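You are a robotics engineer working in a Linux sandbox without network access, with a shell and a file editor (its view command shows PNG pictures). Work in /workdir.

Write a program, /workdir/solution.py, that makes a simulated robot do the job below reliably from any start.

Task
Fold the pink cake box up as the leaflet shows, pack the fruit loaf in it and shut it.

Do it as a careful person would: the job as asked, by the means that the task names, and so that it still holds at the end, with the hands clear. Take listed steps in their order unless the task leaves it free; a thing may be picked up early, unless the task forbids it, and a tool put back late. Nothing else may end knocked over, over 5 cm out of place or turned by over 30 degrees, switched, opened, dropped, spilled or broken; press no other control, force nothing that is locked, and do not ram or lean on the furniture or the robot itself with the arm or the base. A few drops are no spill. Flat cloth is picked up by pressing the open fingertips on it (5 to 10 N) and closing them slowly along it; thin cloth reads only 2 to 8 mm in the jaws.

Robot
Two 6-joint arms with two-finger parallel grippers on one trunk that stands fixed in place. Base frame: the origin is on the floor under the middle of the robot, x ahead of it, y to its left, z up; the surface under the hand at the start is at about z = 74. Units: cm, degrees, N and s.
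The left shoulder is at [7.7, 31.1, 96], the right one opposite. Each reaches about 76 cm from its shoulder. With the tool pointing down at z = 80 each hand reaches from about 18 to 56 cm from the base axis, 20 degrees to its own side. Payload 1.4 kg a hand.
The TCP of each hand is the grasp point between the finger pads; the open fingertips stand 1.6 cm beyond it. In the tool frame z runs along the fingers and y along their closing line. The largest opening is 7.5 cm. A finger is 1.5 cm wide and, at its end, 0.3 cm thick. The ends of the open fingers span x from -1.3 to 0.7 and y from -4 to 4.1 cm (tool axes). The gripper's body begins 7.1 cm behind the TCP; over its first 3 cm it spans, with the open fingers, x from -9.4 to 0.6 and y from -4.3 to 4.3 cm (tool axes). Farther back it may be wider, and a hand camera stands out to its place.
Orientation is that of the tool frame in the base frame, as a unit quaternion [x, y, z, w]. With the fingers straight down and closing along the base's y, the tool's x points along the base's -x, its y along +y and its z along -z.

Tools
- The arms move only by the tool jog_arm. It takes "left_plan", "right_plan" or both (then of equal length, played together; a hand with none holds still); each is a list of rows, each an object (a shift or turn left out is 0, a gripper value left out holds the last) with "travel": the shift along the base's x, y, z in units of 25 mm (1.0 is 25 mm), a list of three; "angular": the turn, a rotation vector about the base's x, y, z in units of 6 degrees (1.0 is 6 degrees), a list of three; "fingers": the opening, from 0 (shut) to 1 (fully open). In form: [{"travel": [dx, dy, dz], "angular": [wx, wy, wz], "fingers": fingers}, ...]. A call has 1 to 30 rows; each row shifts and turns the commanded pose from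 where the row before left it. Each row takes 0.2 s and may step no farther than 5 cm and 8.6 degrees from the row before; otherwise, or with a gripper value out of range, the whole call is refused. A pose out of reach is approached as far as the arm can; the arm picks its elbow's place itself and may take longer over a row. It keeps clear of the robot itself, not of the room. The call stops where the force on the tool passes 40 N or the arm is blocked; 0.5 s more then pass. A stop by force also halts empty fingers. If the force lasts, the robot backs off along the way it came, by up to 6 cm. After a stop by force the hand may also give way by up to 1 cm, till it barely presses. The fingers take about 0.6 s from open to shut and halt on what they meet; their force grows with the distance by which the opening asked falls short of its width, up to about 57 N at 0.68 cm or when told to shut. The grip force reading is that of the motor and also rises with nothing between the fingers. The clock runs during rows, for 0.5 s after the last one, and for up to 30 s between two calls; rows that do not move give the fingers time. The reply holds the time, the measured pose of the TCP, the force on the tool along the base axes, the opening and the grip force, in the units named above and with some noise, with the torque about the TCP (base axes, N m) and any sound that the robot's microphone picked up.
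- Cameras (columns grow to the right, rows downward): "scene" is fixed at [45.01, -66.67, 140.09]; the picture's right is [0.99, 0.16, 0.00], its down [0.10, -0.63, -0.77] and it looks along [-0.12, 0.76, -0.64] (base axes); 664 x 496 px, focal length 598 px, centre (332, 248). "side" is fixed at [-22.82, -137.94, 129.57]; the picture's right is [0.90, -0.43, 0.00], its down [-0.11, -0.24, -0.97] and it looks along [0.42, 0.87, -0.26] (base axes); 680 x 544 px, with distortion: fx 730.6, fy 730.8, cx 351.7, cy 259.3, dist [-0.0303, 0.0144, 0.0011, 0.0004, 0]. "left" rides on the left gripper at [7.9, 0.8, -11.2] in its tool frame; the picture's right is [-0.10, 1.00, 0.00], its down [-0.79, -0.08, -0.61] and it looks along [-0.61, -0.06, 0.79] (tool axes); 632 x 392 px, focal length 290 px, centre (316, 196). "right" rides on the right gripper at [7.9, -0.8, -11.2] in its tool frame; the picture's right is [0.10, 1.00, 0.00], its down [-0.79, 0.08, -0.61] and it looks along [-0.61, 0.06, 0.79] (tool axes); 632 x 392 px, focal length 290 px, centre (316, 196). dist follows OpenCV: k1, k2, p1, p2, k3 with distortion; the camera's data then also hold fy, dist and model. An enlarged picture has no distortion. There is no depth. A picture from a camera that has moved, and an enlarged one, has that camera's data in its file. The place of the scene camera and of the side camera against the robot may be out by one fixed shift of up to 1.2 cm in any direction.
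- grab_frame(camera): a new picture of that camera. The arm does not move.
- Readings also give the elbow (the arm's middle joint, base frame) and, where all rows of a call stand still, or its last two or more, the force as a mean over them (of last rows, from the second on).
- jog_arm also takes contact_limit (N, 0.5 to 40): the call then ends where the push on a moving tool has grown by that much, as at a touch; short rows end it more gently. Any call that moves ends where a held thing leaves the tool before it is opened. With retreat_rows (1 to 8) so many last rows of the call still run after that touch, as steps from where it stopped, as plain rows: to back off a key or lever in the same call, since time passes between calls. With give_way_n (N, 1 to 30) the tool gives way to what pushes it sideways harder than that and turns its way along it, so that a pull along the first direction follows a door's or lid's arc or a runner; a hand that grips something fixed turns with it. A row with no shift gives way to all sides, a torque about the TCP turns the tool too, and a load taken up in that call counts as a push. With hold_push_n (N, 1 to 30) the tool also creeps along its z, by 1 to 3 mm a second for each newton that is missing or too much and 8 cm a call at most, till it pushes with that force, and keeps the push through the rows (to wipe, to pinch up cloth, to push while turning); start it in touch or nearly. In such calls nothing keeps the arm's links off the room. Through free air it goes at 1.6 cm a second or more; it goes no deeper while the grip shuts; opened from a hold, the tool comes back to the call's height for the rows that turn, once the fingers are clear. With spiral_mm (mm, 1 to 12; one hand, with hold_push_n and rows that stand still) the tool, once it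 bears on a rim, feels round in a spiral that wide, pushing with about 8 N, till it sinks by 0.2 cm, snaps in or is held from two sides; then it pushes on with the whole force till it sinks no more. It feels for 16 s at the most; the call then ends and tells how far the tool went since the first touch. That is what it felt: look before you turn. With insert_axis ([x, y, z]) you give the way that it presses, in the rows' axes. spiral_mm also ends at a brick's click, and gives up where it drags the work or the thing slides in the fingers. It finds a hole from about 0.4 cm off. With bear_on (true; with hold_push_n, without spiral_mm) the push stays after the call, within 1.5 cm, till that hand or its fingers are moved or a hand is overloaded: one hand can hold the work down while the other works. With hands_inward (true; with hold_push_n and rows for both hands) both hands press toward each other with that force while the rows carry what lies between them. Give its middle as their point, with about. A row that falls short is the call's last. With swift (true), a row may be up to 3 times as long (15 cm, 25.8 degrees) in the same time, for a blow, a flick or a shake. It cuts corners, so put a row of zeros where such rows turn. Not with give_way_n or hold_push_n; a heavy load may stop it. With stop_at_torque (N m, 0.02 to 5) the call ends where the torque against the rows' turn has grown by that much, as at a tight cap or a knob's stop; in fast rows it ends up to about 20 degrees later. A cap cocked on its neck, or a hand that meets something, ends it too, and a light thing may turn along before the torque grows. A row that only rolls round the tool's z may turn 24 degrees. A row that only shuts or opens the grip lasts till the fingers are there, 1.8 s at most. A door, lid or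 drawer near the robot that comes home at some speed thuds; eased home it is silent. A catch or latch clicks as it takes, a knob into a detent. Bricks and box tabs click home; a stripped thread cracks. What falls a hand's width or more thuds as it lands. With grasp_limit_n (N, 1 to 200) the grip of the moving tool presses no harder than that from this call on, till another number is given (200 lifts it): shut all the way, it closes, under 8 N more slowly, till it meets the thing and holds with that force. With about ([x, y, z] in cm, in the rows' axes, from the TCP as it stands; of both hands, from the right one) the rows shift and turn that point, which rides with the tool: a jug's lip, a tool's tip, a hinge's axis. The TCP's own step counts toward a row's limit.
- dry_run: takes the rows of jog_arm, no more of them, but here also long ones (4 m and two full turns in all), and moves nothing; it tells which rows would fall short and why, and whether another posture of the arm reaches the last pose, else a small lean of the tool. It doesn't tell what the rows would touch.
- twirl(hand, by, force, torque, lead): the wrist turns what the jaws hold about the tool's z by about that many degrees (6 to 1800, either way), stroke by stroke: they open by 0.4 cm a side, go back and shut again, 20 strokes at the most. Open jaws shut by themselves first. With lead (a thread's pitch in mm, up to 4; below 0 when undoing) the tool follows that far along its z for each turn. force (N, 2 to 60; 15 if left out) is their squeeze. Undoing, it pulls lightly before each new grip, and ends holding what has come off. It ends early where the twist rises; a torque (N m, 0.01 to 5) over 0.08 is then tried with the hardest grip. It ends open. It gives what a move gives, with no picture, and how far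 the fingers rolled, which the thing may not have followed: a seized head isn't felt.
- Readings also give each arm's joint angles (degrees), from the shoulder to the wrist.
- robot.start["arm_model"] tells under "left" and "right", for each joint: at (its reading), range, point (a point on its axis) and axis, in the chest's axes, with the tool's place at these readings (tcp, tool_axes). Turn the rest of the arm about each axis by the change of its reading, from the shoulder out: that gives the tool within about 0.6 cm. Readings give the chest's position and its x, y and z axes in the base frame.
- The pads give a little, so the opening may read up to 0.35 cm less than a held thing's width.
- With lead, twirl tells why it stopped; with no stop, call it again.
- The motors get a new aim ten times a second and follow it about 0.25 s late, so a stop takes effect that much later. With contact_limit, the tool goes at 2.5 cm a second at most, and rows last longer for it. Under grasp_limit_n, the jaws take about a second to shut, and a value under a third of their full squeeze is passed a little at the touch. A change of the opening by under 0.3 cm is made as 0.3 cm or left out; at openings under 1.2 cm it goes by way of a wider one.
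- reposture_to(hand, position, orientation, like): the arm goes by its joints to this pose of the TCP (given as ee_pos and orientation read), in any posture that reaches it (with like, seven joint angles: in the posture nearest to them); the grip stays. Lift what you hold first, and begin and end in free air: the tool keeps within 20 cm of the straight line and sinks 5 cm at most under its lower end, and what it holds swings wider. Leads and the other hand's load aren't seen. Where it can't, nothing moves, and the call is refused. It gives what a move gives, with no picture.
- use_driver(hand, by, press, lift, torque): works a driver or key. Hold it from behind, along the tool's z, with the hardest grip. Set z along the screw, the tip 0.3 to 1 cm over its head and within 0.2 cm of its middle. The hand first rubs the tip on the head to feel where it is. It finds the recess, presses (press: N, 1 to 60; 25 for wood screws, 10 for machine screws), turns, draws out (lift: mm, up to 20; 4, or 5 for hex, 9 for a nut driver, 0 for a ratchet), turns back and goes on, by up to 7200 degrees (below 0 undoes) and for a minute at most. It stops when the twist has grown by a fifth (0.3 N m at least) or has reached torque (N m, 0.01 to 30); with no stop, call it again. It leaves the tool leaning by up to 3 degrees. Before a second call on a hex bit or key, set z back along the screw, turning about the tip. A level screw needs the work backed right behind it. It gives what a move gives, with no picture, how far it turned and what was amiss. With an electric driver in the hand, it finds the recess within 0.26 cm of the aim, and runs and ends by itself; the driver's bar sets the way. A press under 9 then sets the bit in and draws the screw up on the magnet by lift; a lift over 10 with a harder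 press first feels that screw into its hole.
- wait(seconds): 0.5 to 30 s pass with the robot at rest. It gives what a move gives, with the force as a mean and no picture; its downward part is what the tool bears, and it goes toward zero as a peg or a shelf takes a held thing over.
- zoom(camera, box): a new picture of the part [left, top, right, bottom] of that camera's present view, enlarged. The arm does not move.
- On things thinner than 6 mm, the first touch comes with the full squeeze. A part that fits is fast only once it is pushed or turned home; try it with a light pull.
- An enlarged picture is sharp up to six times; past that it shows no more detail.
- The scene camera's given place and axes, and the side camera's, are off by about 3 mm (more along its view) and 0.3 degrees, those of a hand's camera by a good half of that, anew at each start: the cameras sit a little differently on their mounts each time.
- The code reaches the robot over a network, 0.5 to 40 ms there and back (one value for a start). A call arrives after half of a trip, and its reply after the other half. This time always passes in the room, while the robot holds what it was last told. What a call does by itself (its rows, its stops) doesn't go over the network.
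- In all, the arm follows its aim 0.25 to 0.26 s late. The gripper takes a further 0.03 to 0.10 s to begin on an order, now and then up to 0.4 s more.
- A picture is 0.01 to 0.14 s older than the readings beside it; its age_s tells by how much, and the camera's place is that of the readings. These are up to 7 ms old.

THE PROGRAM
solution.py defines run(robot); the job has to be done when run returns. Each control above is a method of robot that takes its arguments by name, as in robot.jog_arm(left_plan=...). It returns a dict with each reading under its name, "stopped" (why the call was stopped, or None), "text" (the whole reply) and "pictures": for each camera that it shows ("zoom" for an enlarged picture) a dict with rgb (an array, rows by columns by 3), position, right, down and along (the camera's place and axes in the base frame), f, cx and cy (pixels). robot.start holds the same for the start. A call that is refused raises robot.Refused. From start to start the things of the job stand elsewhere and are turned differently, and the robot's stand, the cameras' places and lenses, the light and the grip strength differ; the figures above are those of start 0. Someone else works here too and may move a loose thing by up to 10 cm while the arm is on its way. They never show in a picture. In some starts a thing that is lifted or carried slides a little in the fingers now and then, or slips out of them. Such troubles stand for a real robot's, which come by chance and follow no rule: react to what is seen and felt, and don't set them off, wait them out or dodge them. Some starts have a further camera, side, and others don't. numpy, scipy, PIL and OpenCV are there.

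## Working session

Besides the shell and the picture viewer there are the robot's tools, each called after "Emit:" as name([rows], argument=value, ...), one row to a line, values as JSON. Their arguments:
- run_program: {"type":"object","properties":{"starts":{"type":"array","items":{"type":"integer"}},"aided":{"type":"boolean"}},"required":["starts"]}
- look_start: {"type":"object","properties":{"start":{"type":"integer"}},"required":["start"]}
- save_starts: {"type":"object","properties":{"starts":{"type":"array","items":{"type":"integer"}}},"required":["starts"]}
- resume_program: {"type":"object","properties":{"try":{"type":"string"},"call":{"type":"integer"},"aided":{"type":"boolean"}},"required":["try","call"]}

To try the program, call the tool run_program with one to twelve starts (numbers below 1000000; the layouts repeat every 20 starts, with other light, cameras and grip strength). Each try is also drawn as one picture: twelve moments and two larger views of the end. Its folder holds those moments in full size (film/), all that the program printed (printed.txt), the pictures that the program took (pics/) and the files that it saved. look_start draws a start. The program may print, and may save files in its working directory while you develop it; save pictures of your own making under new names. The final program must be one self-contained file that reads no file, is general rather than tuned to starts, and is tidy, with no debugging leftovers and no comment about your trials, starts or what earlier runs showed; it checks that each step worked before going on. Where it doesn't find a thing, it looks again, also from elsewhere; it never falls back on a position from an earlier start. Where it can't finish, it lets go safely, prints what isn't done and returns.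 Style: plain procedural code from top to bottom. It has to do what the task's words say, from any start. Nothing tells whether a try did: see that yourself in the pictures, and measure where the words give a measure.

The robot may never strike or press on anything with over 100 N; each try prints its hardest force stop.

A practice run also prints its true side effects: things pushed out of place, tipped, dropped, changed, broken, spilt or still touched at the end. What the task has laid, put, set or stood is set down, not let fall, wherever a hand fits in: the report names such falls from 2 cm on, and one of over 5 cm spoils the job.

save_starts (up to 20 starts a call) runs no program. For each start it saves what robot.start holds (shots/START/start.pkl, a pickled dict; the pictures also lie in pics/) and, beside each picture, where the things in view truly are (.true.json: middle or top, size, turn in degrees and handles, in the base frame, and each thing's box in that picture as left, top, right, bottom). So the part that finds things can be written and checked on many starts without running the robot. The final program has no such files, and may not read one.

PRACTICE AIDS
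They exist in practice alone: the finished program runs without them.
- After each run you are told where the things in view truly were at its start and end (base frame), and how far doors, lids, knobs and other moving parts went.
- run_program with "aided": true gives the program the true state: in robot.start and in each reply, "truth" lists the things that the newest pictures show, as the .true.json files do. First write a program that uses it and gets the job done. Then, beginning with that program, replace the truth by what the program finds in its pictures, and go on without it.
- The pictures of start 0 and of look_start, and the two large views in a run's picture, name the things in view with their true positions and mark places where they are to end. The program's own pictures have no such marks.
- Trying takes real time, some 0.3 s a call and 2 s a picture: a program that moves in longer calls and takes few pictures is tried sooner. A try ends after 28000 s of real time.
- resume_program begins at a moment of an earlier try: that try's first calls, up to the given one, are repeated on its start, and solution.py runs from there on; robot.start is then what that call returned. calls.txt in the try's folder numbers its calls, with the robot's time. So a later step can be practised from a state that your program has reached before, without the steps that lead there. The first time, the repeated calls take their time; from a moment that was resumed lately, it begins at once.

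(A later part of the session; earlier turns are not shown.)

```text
truly, at the start (base frame, cm): pink cake box middle [41.0, 21.3, 74.1], turned 1.0 degrees; fruit loaf middle [41.2, -5.2, 75.5], turned 126.0 degrees; pink cake box inside top [41.0, 21.5, 74.3], turned 1.0 degrees; pink cake box left lid wing middle [31.7, 36.5, 74.1], turned to 0.0 degrees (shut 90.0, open 0.0); pink cake box left back ear middle [30.5, 28.8, 74.1], turned to 0.0 degrees (shut 90.0, open 0.0); pink cake box lid middle [40.7, 36.4, 74.1], turned to -0.0 degrees (shut 90.0, open 0.0); pink cake box back wall middle [40.8, 29.1, 74.1], turned to -0.0 degrees (shut 90.0, open 0.0); pink cake box left side middle [30.7, 21.1, 74.1], turned to -0.0 degrees (shut 90.0, open 0.0); pink cake box lid flap middle [40.5, 43.2, 74.1], turned to -0.0 degrees (shut 90.0, open 0.0); pink cake box right lid wing middle [49.7, 36.8, 74.1], turned to 0.0 degrees (shut 90.0, open 0.0); pink cake box left front ear middle [30.8, 13.3, 74.1], turned to -0.0 degrees (shut 90.0, open 0.0); pink cake box right back ear middle [51.1, 29.3, 74.1], turned to 0.0 degrees (shut 90.0, open 0.0); pink cake box front wall middle [41.1, 13.5, 74.1], turned to -0.0 degrees (shut 90.0, open 0.0); pink cake box right side middle [51.3, 21.5, 74.1], turned to -0.0 degrees (shut 90.0, open 0.0); pink cake box wall top middle [41.2, 10.5, 74.1], turned to -0.0 degrees (shut 90.0, open 0.0); pink cake box inner wall middle [41.3, 7.5, 74.1], turned to 0.0 degrees (shut 90.0, open 0.0)
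truly, at the end (base frame, cm): pink cake box middle [33.5, -2.0, 74.1], turned -3.0 degrees; fruit loaf middle [33.4, -2.0, 75.8], turned 177.0 degrees; pink cake box front wall middle [33.3, -7.2, 76.8], turned to 89.5 degrees (shut 90.0, open 0.0); pink cake box wall top middle [33.3, -6.9, 79.5], turned to 85.4 degrees (shut 90.0, open 0.0); pink cake box inner wall middle [33.3, -6.5, 76.9], turned to 93.8 degrees (shut 90.0, open 0.0); pink cake box lid flap middle [33.3, -6.0, 77.1], turned to 86.5 degrees (shut 90.0, open 0.0); pink cake box left side middle [25.9, -1.6, 76.8], turned to 89.9 degrees (shut 90.0, open 0.0); pink cake box lid middle [33.6, -1.3, 79.4], turned to 93.3 degrees (shut 90.0, open 0.0); pink cake box left lid wing middle [26.4, -1.1, 77.6], turned to 90.4 degrees (shut 90.0, open 0.0); pink cake box right side middle [41.2, -2.4, 76.8], turned to 89.9 degrees (shut 90.0, open 0.0); pink cake box right lid wing middle [40.7, -1.9, 77.6], turned to 91.0 degrees (shut 90.0, open 0.0); pink cake box left back ear middle [29.1, 3.0, 76.8], turned to 90.0 degrees (shut 90.0, open 0.0); pink cake box back wall middle [33.8, 3.2, 76.8], turned to 87.7 degrees (shut 90.0, open 0.0); pink cake box right back ear middle [38.5, 2.6, 76.8], turned to 89.5 degrees (shut 90.0, open 0.0)
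truly, parts that move: pink cake box left lid wing turns from 90 (shut) to 0 (open) degrees: 0 at the start, 0 to 155.2 on the way, 90.4 at the end; pink cake box left back ear turns from 90 (shut) to 0 (open) degrees: 0 at the start, -23.3 to 161.7 on the way, 90 at the end; pink cake box lid turns from 90 (shut) to 0 (open) degrees: -0 at the start, -3.1 to 93.6 on the way, 93.3 at the end; pink cake box back wall turns from 90 (shut) to 0 (open) degrees: -0 at the start, -0.2 to 90.5 on the way, 87.7 at the end; pink cake box left side turns from 90 (shut) to 0 (open) degrees: -0 at the start, -0 to 144.6 on the way, 89.9 at the end; pink cake box lid flap turns from 90 (shut) to 0 (open) degrees: -0 at the start, -17.8 to 113.1 on the way, 86.5 at the end; pink cake box right lid wing turns from 90 (shut) to 0 (open) degrees: 0 at the start, 0 to 156.4 on the way, 91 at the end; pink cake box left front ear turns from 90 (shut) to 0 (open) degrees: -0 at the start, -23.4 to 147.5 on the way, 89.6 at the end
The box is folded, packed and shut.

start 159: the program ran to its end; ended at 747 s after 479 calls; force stops 0; side effects: none; picture: runs/123_start159/film.png
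truly, at the start (base frame, cm): pink cake box middle [37.2, 20.6, 74.1], turned -104.0 degrees; fruit loaf middle [34.6, -2.6, 75.5], turned 161.0 degrees; pink cake box inside top [37.4, 20.6, 74.3], turned -104.0 degrees; pink cake box left front ear middle [32.2, 32.5, 74.1], turned to -0.0 degrees (shut 90.0, open 0.0); pink cake box front wall middle [29.6, 22.5, 74.1], turned to -0.0 degrees (shut 90.0, open 0.0); pink cake box wall top middle [26.7, 23.3, 74.1], turned to -0.0 degrees (shut 90.0, open 0.0); pink cake box left side middle [39.8, 30.6, 74.1], turned to -0.0 degrees (shut 90.0, open 0.0); pink cake box inner wall middle [23.9, 24.0, 74.1], turned to -0.0 degrees (shut 90.0, open 0.0); pink cake box left back ear middle [47.3, 28.7, 74.1], turned to 0.0 degrees (shut 90.0, open 0.0); pink cake box back wall middle [44.8, 18.7, 74.1], turned to -0.0 degrees (shut 90.0, open 0.0); pink cake box right front ear middle [27.2, 12.5, 74.1], turned to -0.0 degrees (shut 90.0, open 0.0); pink cake box right side middle [34.7, 10.6, 74.1], turned to -0.0 degrees (shut 90.0, open 0.0); pink cake box right back ear middle [42.2, 8.7, 74.1], turned to 0.0 degrees (shut 90.0, open 0.0); pink cake box left lid wing middle [54.3, 25.5, 74.1], turned to 0.0 degrees (shut 90.0, open 0.0); pink cake box lid middle [51.9, 16.9, 74.1], turned to -0.0 degrees (shut 90.0, open 0.0); pink cake box right lid wing middle [49.9, 8.1, 74.1], turned to 0.0 degrees (shut 90.0, open 0.0)
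truly, at the end (base frame, cm): pink cake box middle [32.6, -2.1, 74.1], turned -4.0 degrees; fruit loaf middle [32.4, -2.0, 75.8], turned 176.0 degrees; pink cake box wall top middle [32.2, -7.0, 79.5], turned to 88.5 degrees (shut 90.0, open 0.0); pink cake box front wall middle [32.2, -7.3, 76.8], turned to 89.5 degrees (shut 90.0, open 0.0); pink cake box inner wall middle [32.3, -6.6, 76.8], turned to 90.7 degrees (shut 90.0, open 0.0); pink cake box lid flap middle [32.3, -6.1, 77.1], turned to 86.4 degrees (shut 90.0, open 0.0); pink cake box left side middle [25.0, -1.5, 76.8], turned to 89.9 degrees (shut 90.0, open 0.0); pink cake box lid middle [32.7, -1.4, 79.4], turned to 93.4 degrees (shut 90.0, open 0.0); pink cake box left lid wing middle [25.5, -1.1, 77.6], turned to 90.9 degrees (shut 90.0, open 0.0); pink cake box right side middle [40.2, -2.7, 76.8], turned to 89.9 degrees (shut 90.0, open 0.0); pink cake box right lid wing middle [39.8, -2.2, 77.6], turned to 92.0 degrees (shut 90.0, open 0.0); pink cake box left back ear middle [28.3, 3.0, 76.8], turned to 90.0 degrees (shut 90.0, open 0.0); pink cake box back wall middle [33.0, 3.1, 76.8], turned to 87.7 degrees (shut 90.0, open 0.0); pink cake box right back ear middle [37.7, 2.3, 76.8], turned to 89.7 degrees (shut 90.0, open 0.0)
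truly, parts that move: pink cake box left front ear turns from 90 (shut) to 0 (open) degrees: -0 at the start, -27.9 to 149.4 on the way, 89.6 at the end; pink cake box front wall turns from 90 (shut) to 0 (open) degrees: -0 at the start, -1 to 90.7 on the way, 89.5 at the end; pink cake box wall top turns from 90 (shut) to 0 (open) degrees: -0 at the start, -0 to 97.3 on the way, 88.5 at the end; pink cake box left side turns from 90 (shut) to 0 (open) degrees: -0 at the start, -0 to 146.5 on the way, 89.9 at the end; pink cake box inner wall turns from 90 (shut) to 0 (open) degrees: -0 at the start, -0 to 109.2 on the way, 90.7 at the end; pink cake box left back ear turns from 90 (shut) to 0 (open) degrees: 0 at the start, -27.9 to 157.4 on the way, 90 at the end; pink cake box back wall turns from 90 (shut) to 0 (open) degrees: -0 at the start, -0.4 to 90.6 on the way, 87.7 at the end; pink cake box right front ear turns from 90 (shut) to 0 (open) degrees: -0 at the start, -25.9 to 149.6 on the way, 89.6 at the end
The box is folded, packed and shut.

start 160: the program ran to its end; ended at 749 s after 468 calls; force stops 0; side effects: none; picture: runs/123_start160/film.png
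truly, at the start (base frame, cm): pink cake box middle [44.7, 6.9, 74.1], turned -161.0 degrees; fruit loaf middle [41.9, -23.2, 75.5], turned -143.0 degrees; pink cake box inside top [44.7, 6.8, 74.3], turned -161.0 degrees; pink cake box right front ear middle [32.4, 10.9, 74.1], turned to -0.0 degrees (shut 90.0, open 0.0); pink cake box right lid wing middle [41.2, -10.5, 74.1], turned to 0.0 degrees (shut 90.0, open 0.0); pink cake box wall top middle [41.2, 17.1, 74.1], turned to -0.0 degrees (shut 90.0, open 0.0); pink cake box inner wall middle [40.2, 19.9, 74.1], turned to 0.0 degrees (shut 90.0, open 0.0); pink cake box right side middle [34.9, 3.6, 74.1], turned to -0.0 degrees (shut 90.0, open 0.0); pink cake box front wall middle [42.1, 14.3, 74.1], turned to -0.0 degrees (shut 90.0, open 0.0); pink cake box lid flap middle [51.8, -13.8, 74.1], turned to -0.0 degrees (shut 90.0, open 0.0); pink cake box right back ear middle [37.5, -3.8, 74.1], turned to 0.0 degrees (shut 90.0, open 0.0); pink cake box lid middle [49.6, -7.4, 74.1], turned to -0.0 degrees (shut 90.0, open 0.0); pink cake box back wall middle [47.2, -0.5, 74.1], turned to -0.0 degrees (shut 90.0, open 0.0); pink cake box left front ear middle [51.9, 17.6, 74.1], turned to -0.0 degrees (shut 90.0, open 0.0); pink cake box left side middle [54.4, 10.3, 74.1], turned to -0.0 degrees (shut 90.0, open 0.0); pink cake box left lid wing middle [58.2, -4.7, 74.1], turned to 0.0 degrees (shut 90.0, open 0.0)
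truly, at the end (base frame, cm): pink cake box middle [33.3, -3.1, 74.1], turned -3.0 degrees; pink cake box wall top middle [33.0, -8.0, 79.4], turned to 92.3 degrees (shut 90.0, open 0.0); pink cake box front wall middle [33.0, -8.3, 76.8], turned to 89.5 degrees (shut 90.0, open 0.0); pink cake box inner wall middle [33.0, -7.6, 76.8], turned to 86.9 degrees (shut 90.0, open 0.0); pink cake box lid flap middle [33.1, -7.1, 77.1], turned to 86.6 degrees (shut 90.0, open 0.0); pink cake box left side middle [25.6, -2.7, 76.8], turned to 89.7 degrees (shut 90.0, open 0.0); pink cake box lid middle [33.3, -2.4, 79.4], turned to 93.2 degrees (shut 90.0, open 0.0); pink cake box left lid wing middle [26.1, -2.3, 77.6], turned to 91.4 degrees (shut 90.0, open 0.0); pink cake box right side middle [40.9, -3.5, 76.8], turned to 89.7 degrees (shut 90.0, open 0.0); pink cake box right lid wing middle [40.4, -3.0, 77.6], turned to 92.6 degrees (shut 90.0, open 0.0); pink cake box left back ear middle [28.8, 1.9, 76.8], turned to 89.7 degrees (shut 90.0, open 0.0); pink cake box back wall middle [33.5, 2.1, 76.8], turned to 87.7 degrees (shut 90.0, open 0.0); pink cake box right back ear middle [38.2, 1.5, 76.8], turned to 89.5 degrees (shut 90.0, open 0.0)
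truly, parts that move: pink cake box right front ear turns from 90 (shut) to 0 (open) degrees: -0 at the start, -24.2 to 147.5 on the way, 89.6 at the end; pink cake box right lid wing turns from 90 (shut) to 0 (open) degrees: 0 at the start, 0 to 157.4 on the way, 92.6 at the end; pink cake box wall top turns from 90 (shut) to 0 (open) degrees: -0 at the start, -0 to 98 on the way, 92.3 at the end; pink cake box inner wall turns from 90 (shut) to 0 (open) degrees: 0 at the start, 0 to 107.8 on the way, 86.9 at the end; pink cake box right side turns from 90 (shut) to 0 (open) degrees: -0 at the start, -0 to 144.9 on the way, 89.7 at the end; pink cake box front wall turns from 90 (shut) to 0 (open) degrees: -0 at the start, -0.4 to 91.2 on the way, 89.5 at the end; pink cake box lid flap turns from 90 (shut) to 0 (open) degrees: -0 at the start, -17.2 to 119.3 on the way, 86.6 at the end; pink cake box right back ear turns from 90 (shut) to 0 (open) degrees: 0 at the start, -24.2 to 148.2 on the way, 89.5 at the end
The box is folded, packed and shut.

start 161: the program ran to its end; ended at 802 s after 494 calls; force stops 0; side effects: none; picture: runs/123_start161/film.png
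truly, at the start (base frame, cm): pink cake box middle [25.1, 16.9, 74.1], turned -28.0 degrees; fruit loaf middle [30.1, -7.5, 75.5], turned -37.0 degrees; pink cake box inside top [25.1, 17.0, 74.3], turned -28.0 degrees; pink cake box back wall middle [28.8, 23.8, 74.1], turned to -0.0 degrees (shut 90.0, open 0.0); pink cake box lid middle [32.2, 30.2, 74.1], turned to -0.0 degrees (shut 90.0, open 0.0); pink cake box right front ear middle [30.5, 5.2, 74.1], turned to -0.0 degrees (shut 90.0, open 0.0); pink cake box left lid wing middle [24.4, 34.7, 74.1], turned to 0.0 degrees (shut 90.0, open 0.0); pink cake box inner wall middle [18.6, 4.7, 74.1], turned to 0.0 degrees (shut 90.0, open 0.0); pink cake box left back ear middle [19.6, 28.6, 74.1], turned to 0.0 degrees (shut 90.0, open 0.0); pink cake box wall top middle [20.0, 7.3, 74.1], turned to -0.0 degrees (shut 90.0, open 0.0); pink cake box front wall middle [21.4, 10.0, 74.1], turned to -0.0 degrees (shut 90.0, open 0.0); pink cake box lid flap middle [35.4, 36.2, 74.1], turned to -0.0 degrees (shut 90.0, open 0.0); pink cake box right lid wing middle [40.2, 26.2, 74.1], turned to 0.0 degrees (shut 90.0, open 0.0); pink cake box right back ear middle [37.8, 18.9, 74.1], turned to 0.0 degrees (shut 90.0, open 0.0); pink cake box right side middle [34.2, 12.0, 74.1], turned to -0.0 degrees (shut 90.0, open 0.0); pink cake box left side middle [16.0, 21.8, 74.1], turned to -0.0 degrees (shut 90.0, open 0.0)
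truly, at the end (base frame, cm): pink cake box middle [32.7, -2.6, 74.1], turned -4.0 degrees; fruit loaf middle [32.6, -2.4, 75.8], turned -4.0 degrees; pink cake box front wall middle [32.3, -7.8, 76.8], turned to 89.5 degrees (shut 90.0, open 0.0); pink cake box wall top middle [32.3, -7.5, 79.5], turned to 81.9 degrees (shut 90.0, open 0.0); pink cake box inner wall middle [32.4, -7.1, 76.9], turned to 97.3 degrees (shut 90.0, open 0.0); pink cake box lid flap middle [32.4, -6.6, 77.1], turned to 86.7 degrees (shut 90.0, open 0.0); pink cake box left side middle [25.0, -2.1, 76.8], turned to 89.7 degrees (shut 90.0, open 0.0); pink cake box lid middle [32.7, -1.9, 79.4], turned to 93.1 degrees (shut 90.0, open 0.0); pink cake box left lid wing middle [25.6, -1.6, 77.6], turned to 91.6 degrees (shut 90.0, open 0.0); pink cake box right side middle [40.3, -3.2, 76.8], turned to 89.9 degrees (shut 90.0, open 0.0); pink cake box right lid wing middle [39.8, -2.7, 77.6], turned to 92.3 degrees (shut 90.0, open 0.0); pink cake box left back ear middle [28.3, 2.6, 76.8], turned to 89.5 degrees (shut 90.0, open 0.0); pink cake box back wall middle [33.1, 2.6, 76.8], turned to 87.6 degrees (shut 90.0, open 0.0); pink cake box right back ear middle [37.8, 1.9, 76.8], turned to 89.5 degrees (shut 90.0, open 0.0)
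truly, parts that move: pink cake box back wall turns from 90 (shut) to 0 (open) degrees: -0 at the start, -0.2 to 90.5 on the way, 87.6 at the end; pink cake box lid turns from 90 (shut) to 0 (open) degrees: -0 at the start, -1.6 to 93.6 on the way, 93.1 at the end; pink cake box right front ear turns from 90 (shut) to 0 (open) degrees: -0 at the start, -27.9 to 146.4 on the way, 89.6 at the end; pink cake box left lid wing turns from 90 (shut) to 0 (open) degrees: 0 at the start, 0 to 155.5 on the way, 91.6 at the end; pink cake box inner wall turns from 90 (shut) to 0 (open) degrees: 0 at the start, 0 to 104.2 on the way, 97.3 at the end; pink cake box left back ear turns from 90 (shut) to 0 (open) degrees: 0 at the start, -27.9 to 154.8 on the way, 89.5 at the end; pink cake box wall top turns from 90 (shut) to 0 (open) degrees: -0 at the start, -0 to 98.4 on the way, 81.9 at the end; pink cake box front wall turns from 90 (shut) to 0 (open) degrees: -0 at the start, -1 to 90.5 on the way, 89.5 at the end
The box is folded, packed and shut.
```

```bash
cd /workdir && md5sum solution.py old/solution_123.py && ls runs/123_start156 && cat runs/123_start156/printed.txt
```

```text
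ec26f2d2907f86d28576a6959e613c89  solution.py
ec26f2d2907f86d28576a6959e613c89  old/solution_123.py
calls.txt
film
film.png
pics
printed.txt
solution.py
Could not shut the lid: the lid has sprung open, and its wings now catch on the back ears. Not done: shut the lid.
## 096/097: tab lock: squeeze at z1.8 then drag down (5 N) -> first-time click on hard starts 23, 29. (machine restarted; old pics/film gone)
## 098: forced drop in front of box recovers (/tmp/drop.py, resume 095_start27 #319)
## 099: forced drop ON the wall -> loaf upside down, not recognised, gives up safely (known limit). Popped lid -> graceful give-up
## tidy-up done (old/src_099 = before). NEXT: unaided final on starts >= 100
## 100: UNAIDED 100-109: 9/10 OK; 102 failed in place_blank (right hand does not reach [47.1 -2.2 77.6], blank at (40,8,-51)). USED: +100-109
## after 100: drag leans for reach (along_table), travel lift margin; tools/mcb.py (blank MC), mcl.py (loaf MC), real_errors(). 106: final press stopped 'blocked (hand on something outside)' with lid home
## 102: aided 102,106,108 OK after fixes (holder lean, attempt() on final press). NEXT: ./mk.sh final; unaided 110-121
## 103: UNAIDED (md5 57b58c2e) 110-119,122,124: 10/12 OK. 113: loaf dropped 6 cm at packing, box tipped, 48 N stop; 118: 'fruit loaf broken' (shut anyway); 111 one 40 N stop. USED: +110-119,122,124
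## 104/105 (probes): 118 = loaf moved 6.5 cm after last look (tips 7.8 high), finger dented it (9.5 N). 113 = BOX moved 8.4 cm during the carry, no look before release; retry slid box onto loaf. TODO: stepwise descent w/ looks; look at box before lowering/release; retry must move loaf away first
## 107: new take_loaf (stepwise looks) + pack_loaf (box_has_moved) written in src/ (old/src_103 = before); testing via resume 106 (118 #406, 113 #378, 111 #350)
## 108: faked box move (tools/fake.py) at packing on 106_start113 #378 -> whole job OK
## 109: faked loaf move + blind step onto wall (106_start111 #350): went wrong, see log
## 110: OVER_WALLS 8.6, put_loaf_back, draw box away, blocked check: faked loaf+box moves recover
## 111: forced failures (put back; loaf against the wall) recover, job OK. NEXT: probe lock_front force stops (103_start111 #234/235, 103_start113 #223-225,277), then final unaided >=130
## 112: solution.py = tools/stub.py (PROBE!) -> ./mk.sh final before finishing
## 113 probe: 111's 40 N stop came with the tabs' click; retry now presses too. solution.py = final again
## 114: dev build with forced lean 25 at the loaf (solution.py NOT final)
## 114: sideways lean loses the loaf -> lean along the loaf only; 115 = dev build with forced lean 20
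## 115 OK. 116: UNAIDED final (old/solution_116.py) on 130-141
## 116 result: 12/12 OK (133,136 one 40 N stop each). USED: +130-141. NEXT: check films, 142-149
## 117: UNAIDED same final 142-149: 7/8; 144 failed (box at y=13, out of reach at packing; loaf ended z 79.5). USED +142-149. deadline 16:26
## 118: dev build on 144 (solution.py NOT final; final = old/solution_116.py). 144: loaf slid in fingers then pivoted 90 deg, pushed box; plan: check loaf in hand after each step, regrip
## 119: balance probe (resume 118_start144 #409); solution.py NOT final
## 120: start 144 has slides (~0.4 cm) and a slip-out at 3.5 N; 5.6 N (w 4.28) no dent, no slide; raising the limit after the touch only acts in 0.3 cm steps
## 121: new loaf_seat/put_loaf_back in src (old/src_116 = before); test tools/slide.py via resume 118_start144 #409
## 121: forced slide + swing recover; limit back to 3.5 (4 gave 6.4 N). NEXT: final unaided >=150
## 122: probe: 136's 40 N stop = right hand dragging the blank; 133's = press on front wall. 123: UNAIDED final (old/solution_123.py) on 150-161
```

View /workdir/runs/123_start156/film.png

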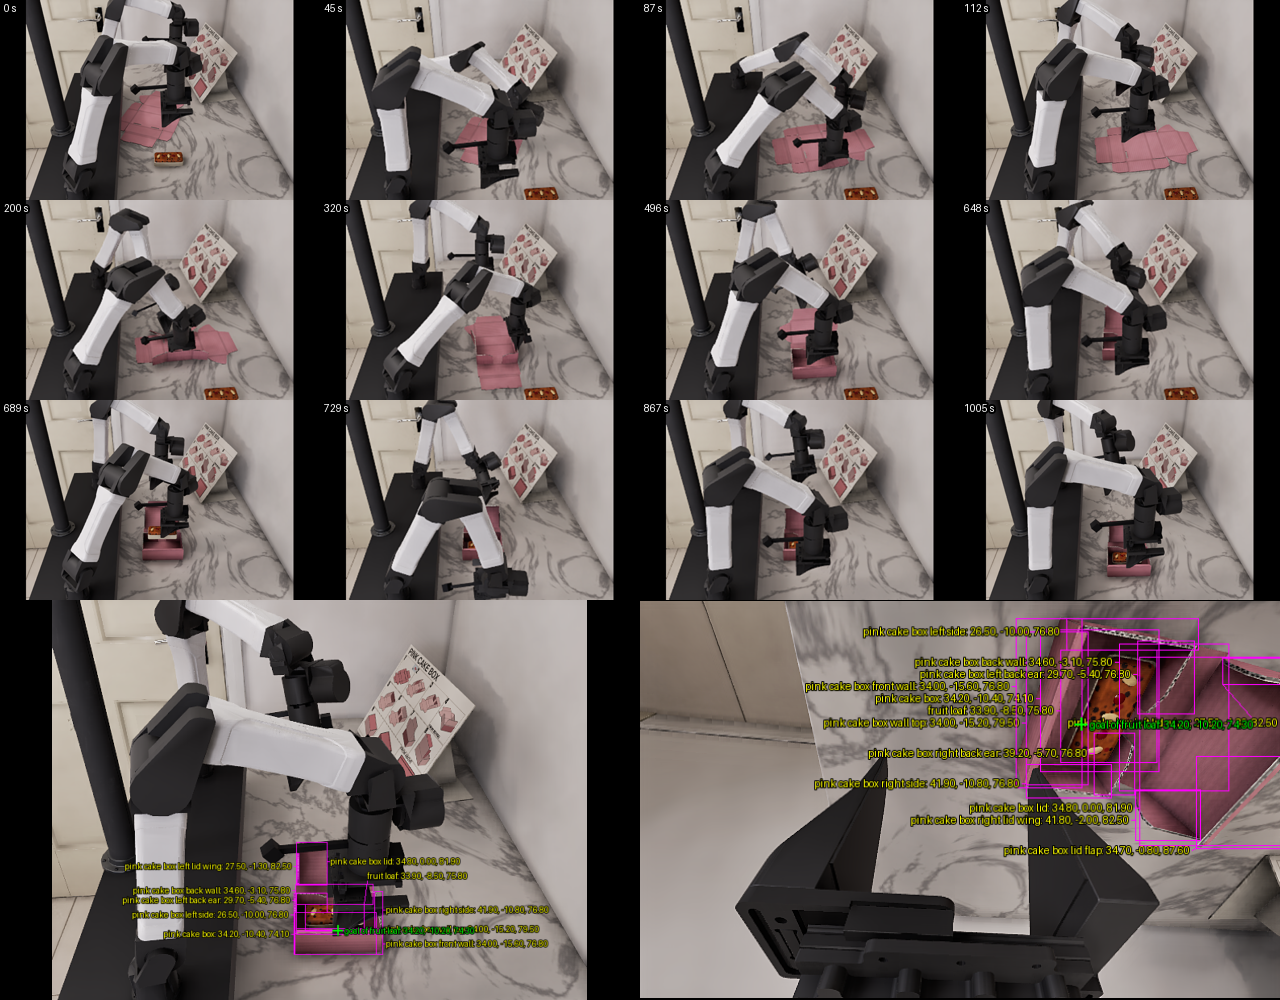

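```bash
cd /workdir
grep -n "reposture" runs/123_start156/calls.txt | head -40; tail -190 runs/123_start156/calls.txt | cut -c1-150
```

```text
481:481 778.1 s reposture_to
486:486 783.9 s reposture_to
495:495 817.1 s reposture_to
497:497 819.0 s reposture_to
564:564 926.8 s reposture_to
569:569 932.5 s reposture_to
578:578 967.2 s reposture_to
580:580 969.1 s reposture_to
589:589 1002.9 s reposture_to
591:591 1004.8 s reposture_to
402 688.5 s grab_frame
403 688.6 s grab_frame
404 688.7 s grab_frame
405 688.7 s grab_frame
406 688.8 s grab_frame
407 690.3 s jog_arm
408 690.3 s grab_frame
409 690.4 s grab_frame
410 690.4 s grab_frame
411 690.5 s grab_frame
412 692.1 s jog_arm
413 692.2 s grab_frame
414 692.2 s grab_frame
415 692.3 s grab_frame
416 692.4 s grab_frame
417 693.4 s jog_arm
418 694.2 s jog_arm
419 695.5 s jog_arm
420 697.5 s jog_arm
421 698.4 s jog_arm
422 699.4 s jog_arm
423 699.4 s grab_frame
424 700.5 s jog_arm
425 703.7 s jog_arm
426 705.1 s jog_arm
427 706.2 s jog_arm
428 708.2 s jog_arm
429 708.2 s grab_frame
430 708.3 s grab_frame
431 709.5 s jog_arm
432 712.6 s jog_arm
433 714.4 s jog_arm
434 714.4 s grab_frame
435 714.5 s grab_frame
436 716.3 s jog_arm
437 719.7 s jog_arm
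438 719.7 s grab_frame
439 719.8 s grab_frame
440 720.9 s jog_arm
441 723.9 s jog_arm
442 725.5 s jog_arm
443 727.0 s jog_arm
444 729.2 s jog_arm
445 729.2 s grab_frame
446 731.0 s jog_arm
447 731.0 s grab_frame
448 732.7 s jog_arm
449 732.7 s grab_frame
450 734.6 s jog_arm
451 734.6 s grab_frame
452 736.3 s jog_arm
453 736.4 s grab_frame
454 738.5 s jog_arm
455 738.6 s grab_frame
456 740.1 s jog_arm
457 741.0 s jog_arm
458 741.9 s jog_arm
459 742.9 s jog_arm
460 744.9 s jog_arm
461 745.6 s jog_arm
462 746.6 s jog_arm
463 747.5 s jog_arm
464 748.5 s jog_arm
465 749.6 s jog_arm
466 750.5 s jog_arm
467 751.5 s jog_arm
468 752.4 s jog_arm
469 753.4 s jog_arm
470 754.3 s jog_arm
471 755.3 s jog_arm
472 756.2 s jog_arm
473 759.0 s jog_arm
474 767.5 s wait
475 770.2 s jog_arm
476 771.3 s jog_arm
477 773.5 s jog_arm
478 773.5 s grab_frame
479 773.6 s grab_frame
480 777.4 s jog_arm
481 778.1 s reposture_to
482 779.3 s jog_arm
483 780.4 s jog_arm
484 781.8 s jog_arm
485 783.1 s jog_arm
486 783.9 s reposture_to
487 785.0 s jog_arm
488 787.4 s jog_arm
489 788.8 s jog_arm
490 788.8 s grab_frame
491 788.9 s grab_frame
492 788.9 s grab_frame
493 789.0 s grab_frame
494 816.4 s jog_arm
495 817.1 s reposture_to
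496 818.3 s jog_arm
497 819.0 s reposture_to
498 820.0 s jog_arm
499 821.1 s jog_arm
500 822.5 s jog_arm
501 822.5 s grab_frame
502 822.6 s grab_frame
503 822.6 s grab_frame
504 822.7 s grab_frame
505 847.9 s jog_arm
506 849.6 s jog_arm
507 849.7 s grab_frame
508 851.5 s jog_arm
509 853.1 s jog_arm
510 854.0 s jog_arm
511 855.7 s jog_arm
512 858.0 s jog_arm
513 859.0 s jog_arm
514 859.9 s jog_arm
515 860.9 s jog_arm
516 860.9 s grab_frame
517 861.7 s jog_arm
518 863.1 s jog_arm
519 865.6 s jog_arm
520 866.6 s jog_arm
521 869.1 s jog_arm
522 870.5 s jog_arm
523 871.6 s jog_arm
524 873.0 s jog_arm
525 873.0 s grab_frame
526 873.1 s grab_frame
527 874.2 s jog_arm
528 876.0 s jog_arm
529 877.2 s jog_arm
530 879.0 s jog_arm
531 880.9 s jog_arm
532 880.9 s grab_frame
533 882.8 s jog_arm
534 882.8 s grab_frame
535 884.5 s jog_arm
536 884.5 s grab_frame
537 886.2 s jog_arm
538 887.2 s jog_arm
539 888.1 s jog_arm
540 889.2 s jog_arm
541 891.2 s jog_arm
542 891.9 s jog_arm
543 892.9 s jog_arm
544 893.8 s jog_arm
545 894.8 s jog_arm
546 896.5 s jog_arm
547 897.3 s jog_arm
548 898.2 s jog_arm
549 899.1 s jog_arm
550 900.1 s jog_arm
551 901.0 s jog_arm
552 902.0 s jog_arm
553 903.1 s jog_arm
554 904.1 s jog_arm
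555 905.0 s jog_arm
556 907.8 s jog_arm
557 916.3 s wait
558 918.9 s jog_arm
559 920.0 s jog_arm
560 922.2 s jog_arm
561 922.2 s grab_frame
562 922.2 s grab_frame
563 926.1 s jog_arm
564 926.8 s reposture_to
565 928.0 s jog_arm
566 929.1 s jog_arm
567 930.4 s jog_arm
568 931.8 s jog_arm
569 932.5 s reposture_to
570 933.7 s jog_arm
571 936.1 s jog_arm
572 937.4 s jog_arm
573 937.5 s grab_frame
574 937.5 s grab_frame
575 937.6 s grab_frame
576 937.6 s grab_frame
577 966.5 s jog_arm
578 967.2 s reposture_to
579 968.4 s jog_arm
580 969.1 s reposture_to
581 970.1 s jog_arm
582 971.3 s jog_arm
583 972.6 s jog_arm
584 972.6 s grab_frame
585 972.7 s grab_frame
586 972.8 s grab_frame
587 972.8 s grab_frame
588 1002.2 s jog_arm
589 1002.9 s reposture_to
590 1004.1 s jog_arm
591 1004.8 s reposture_to
```

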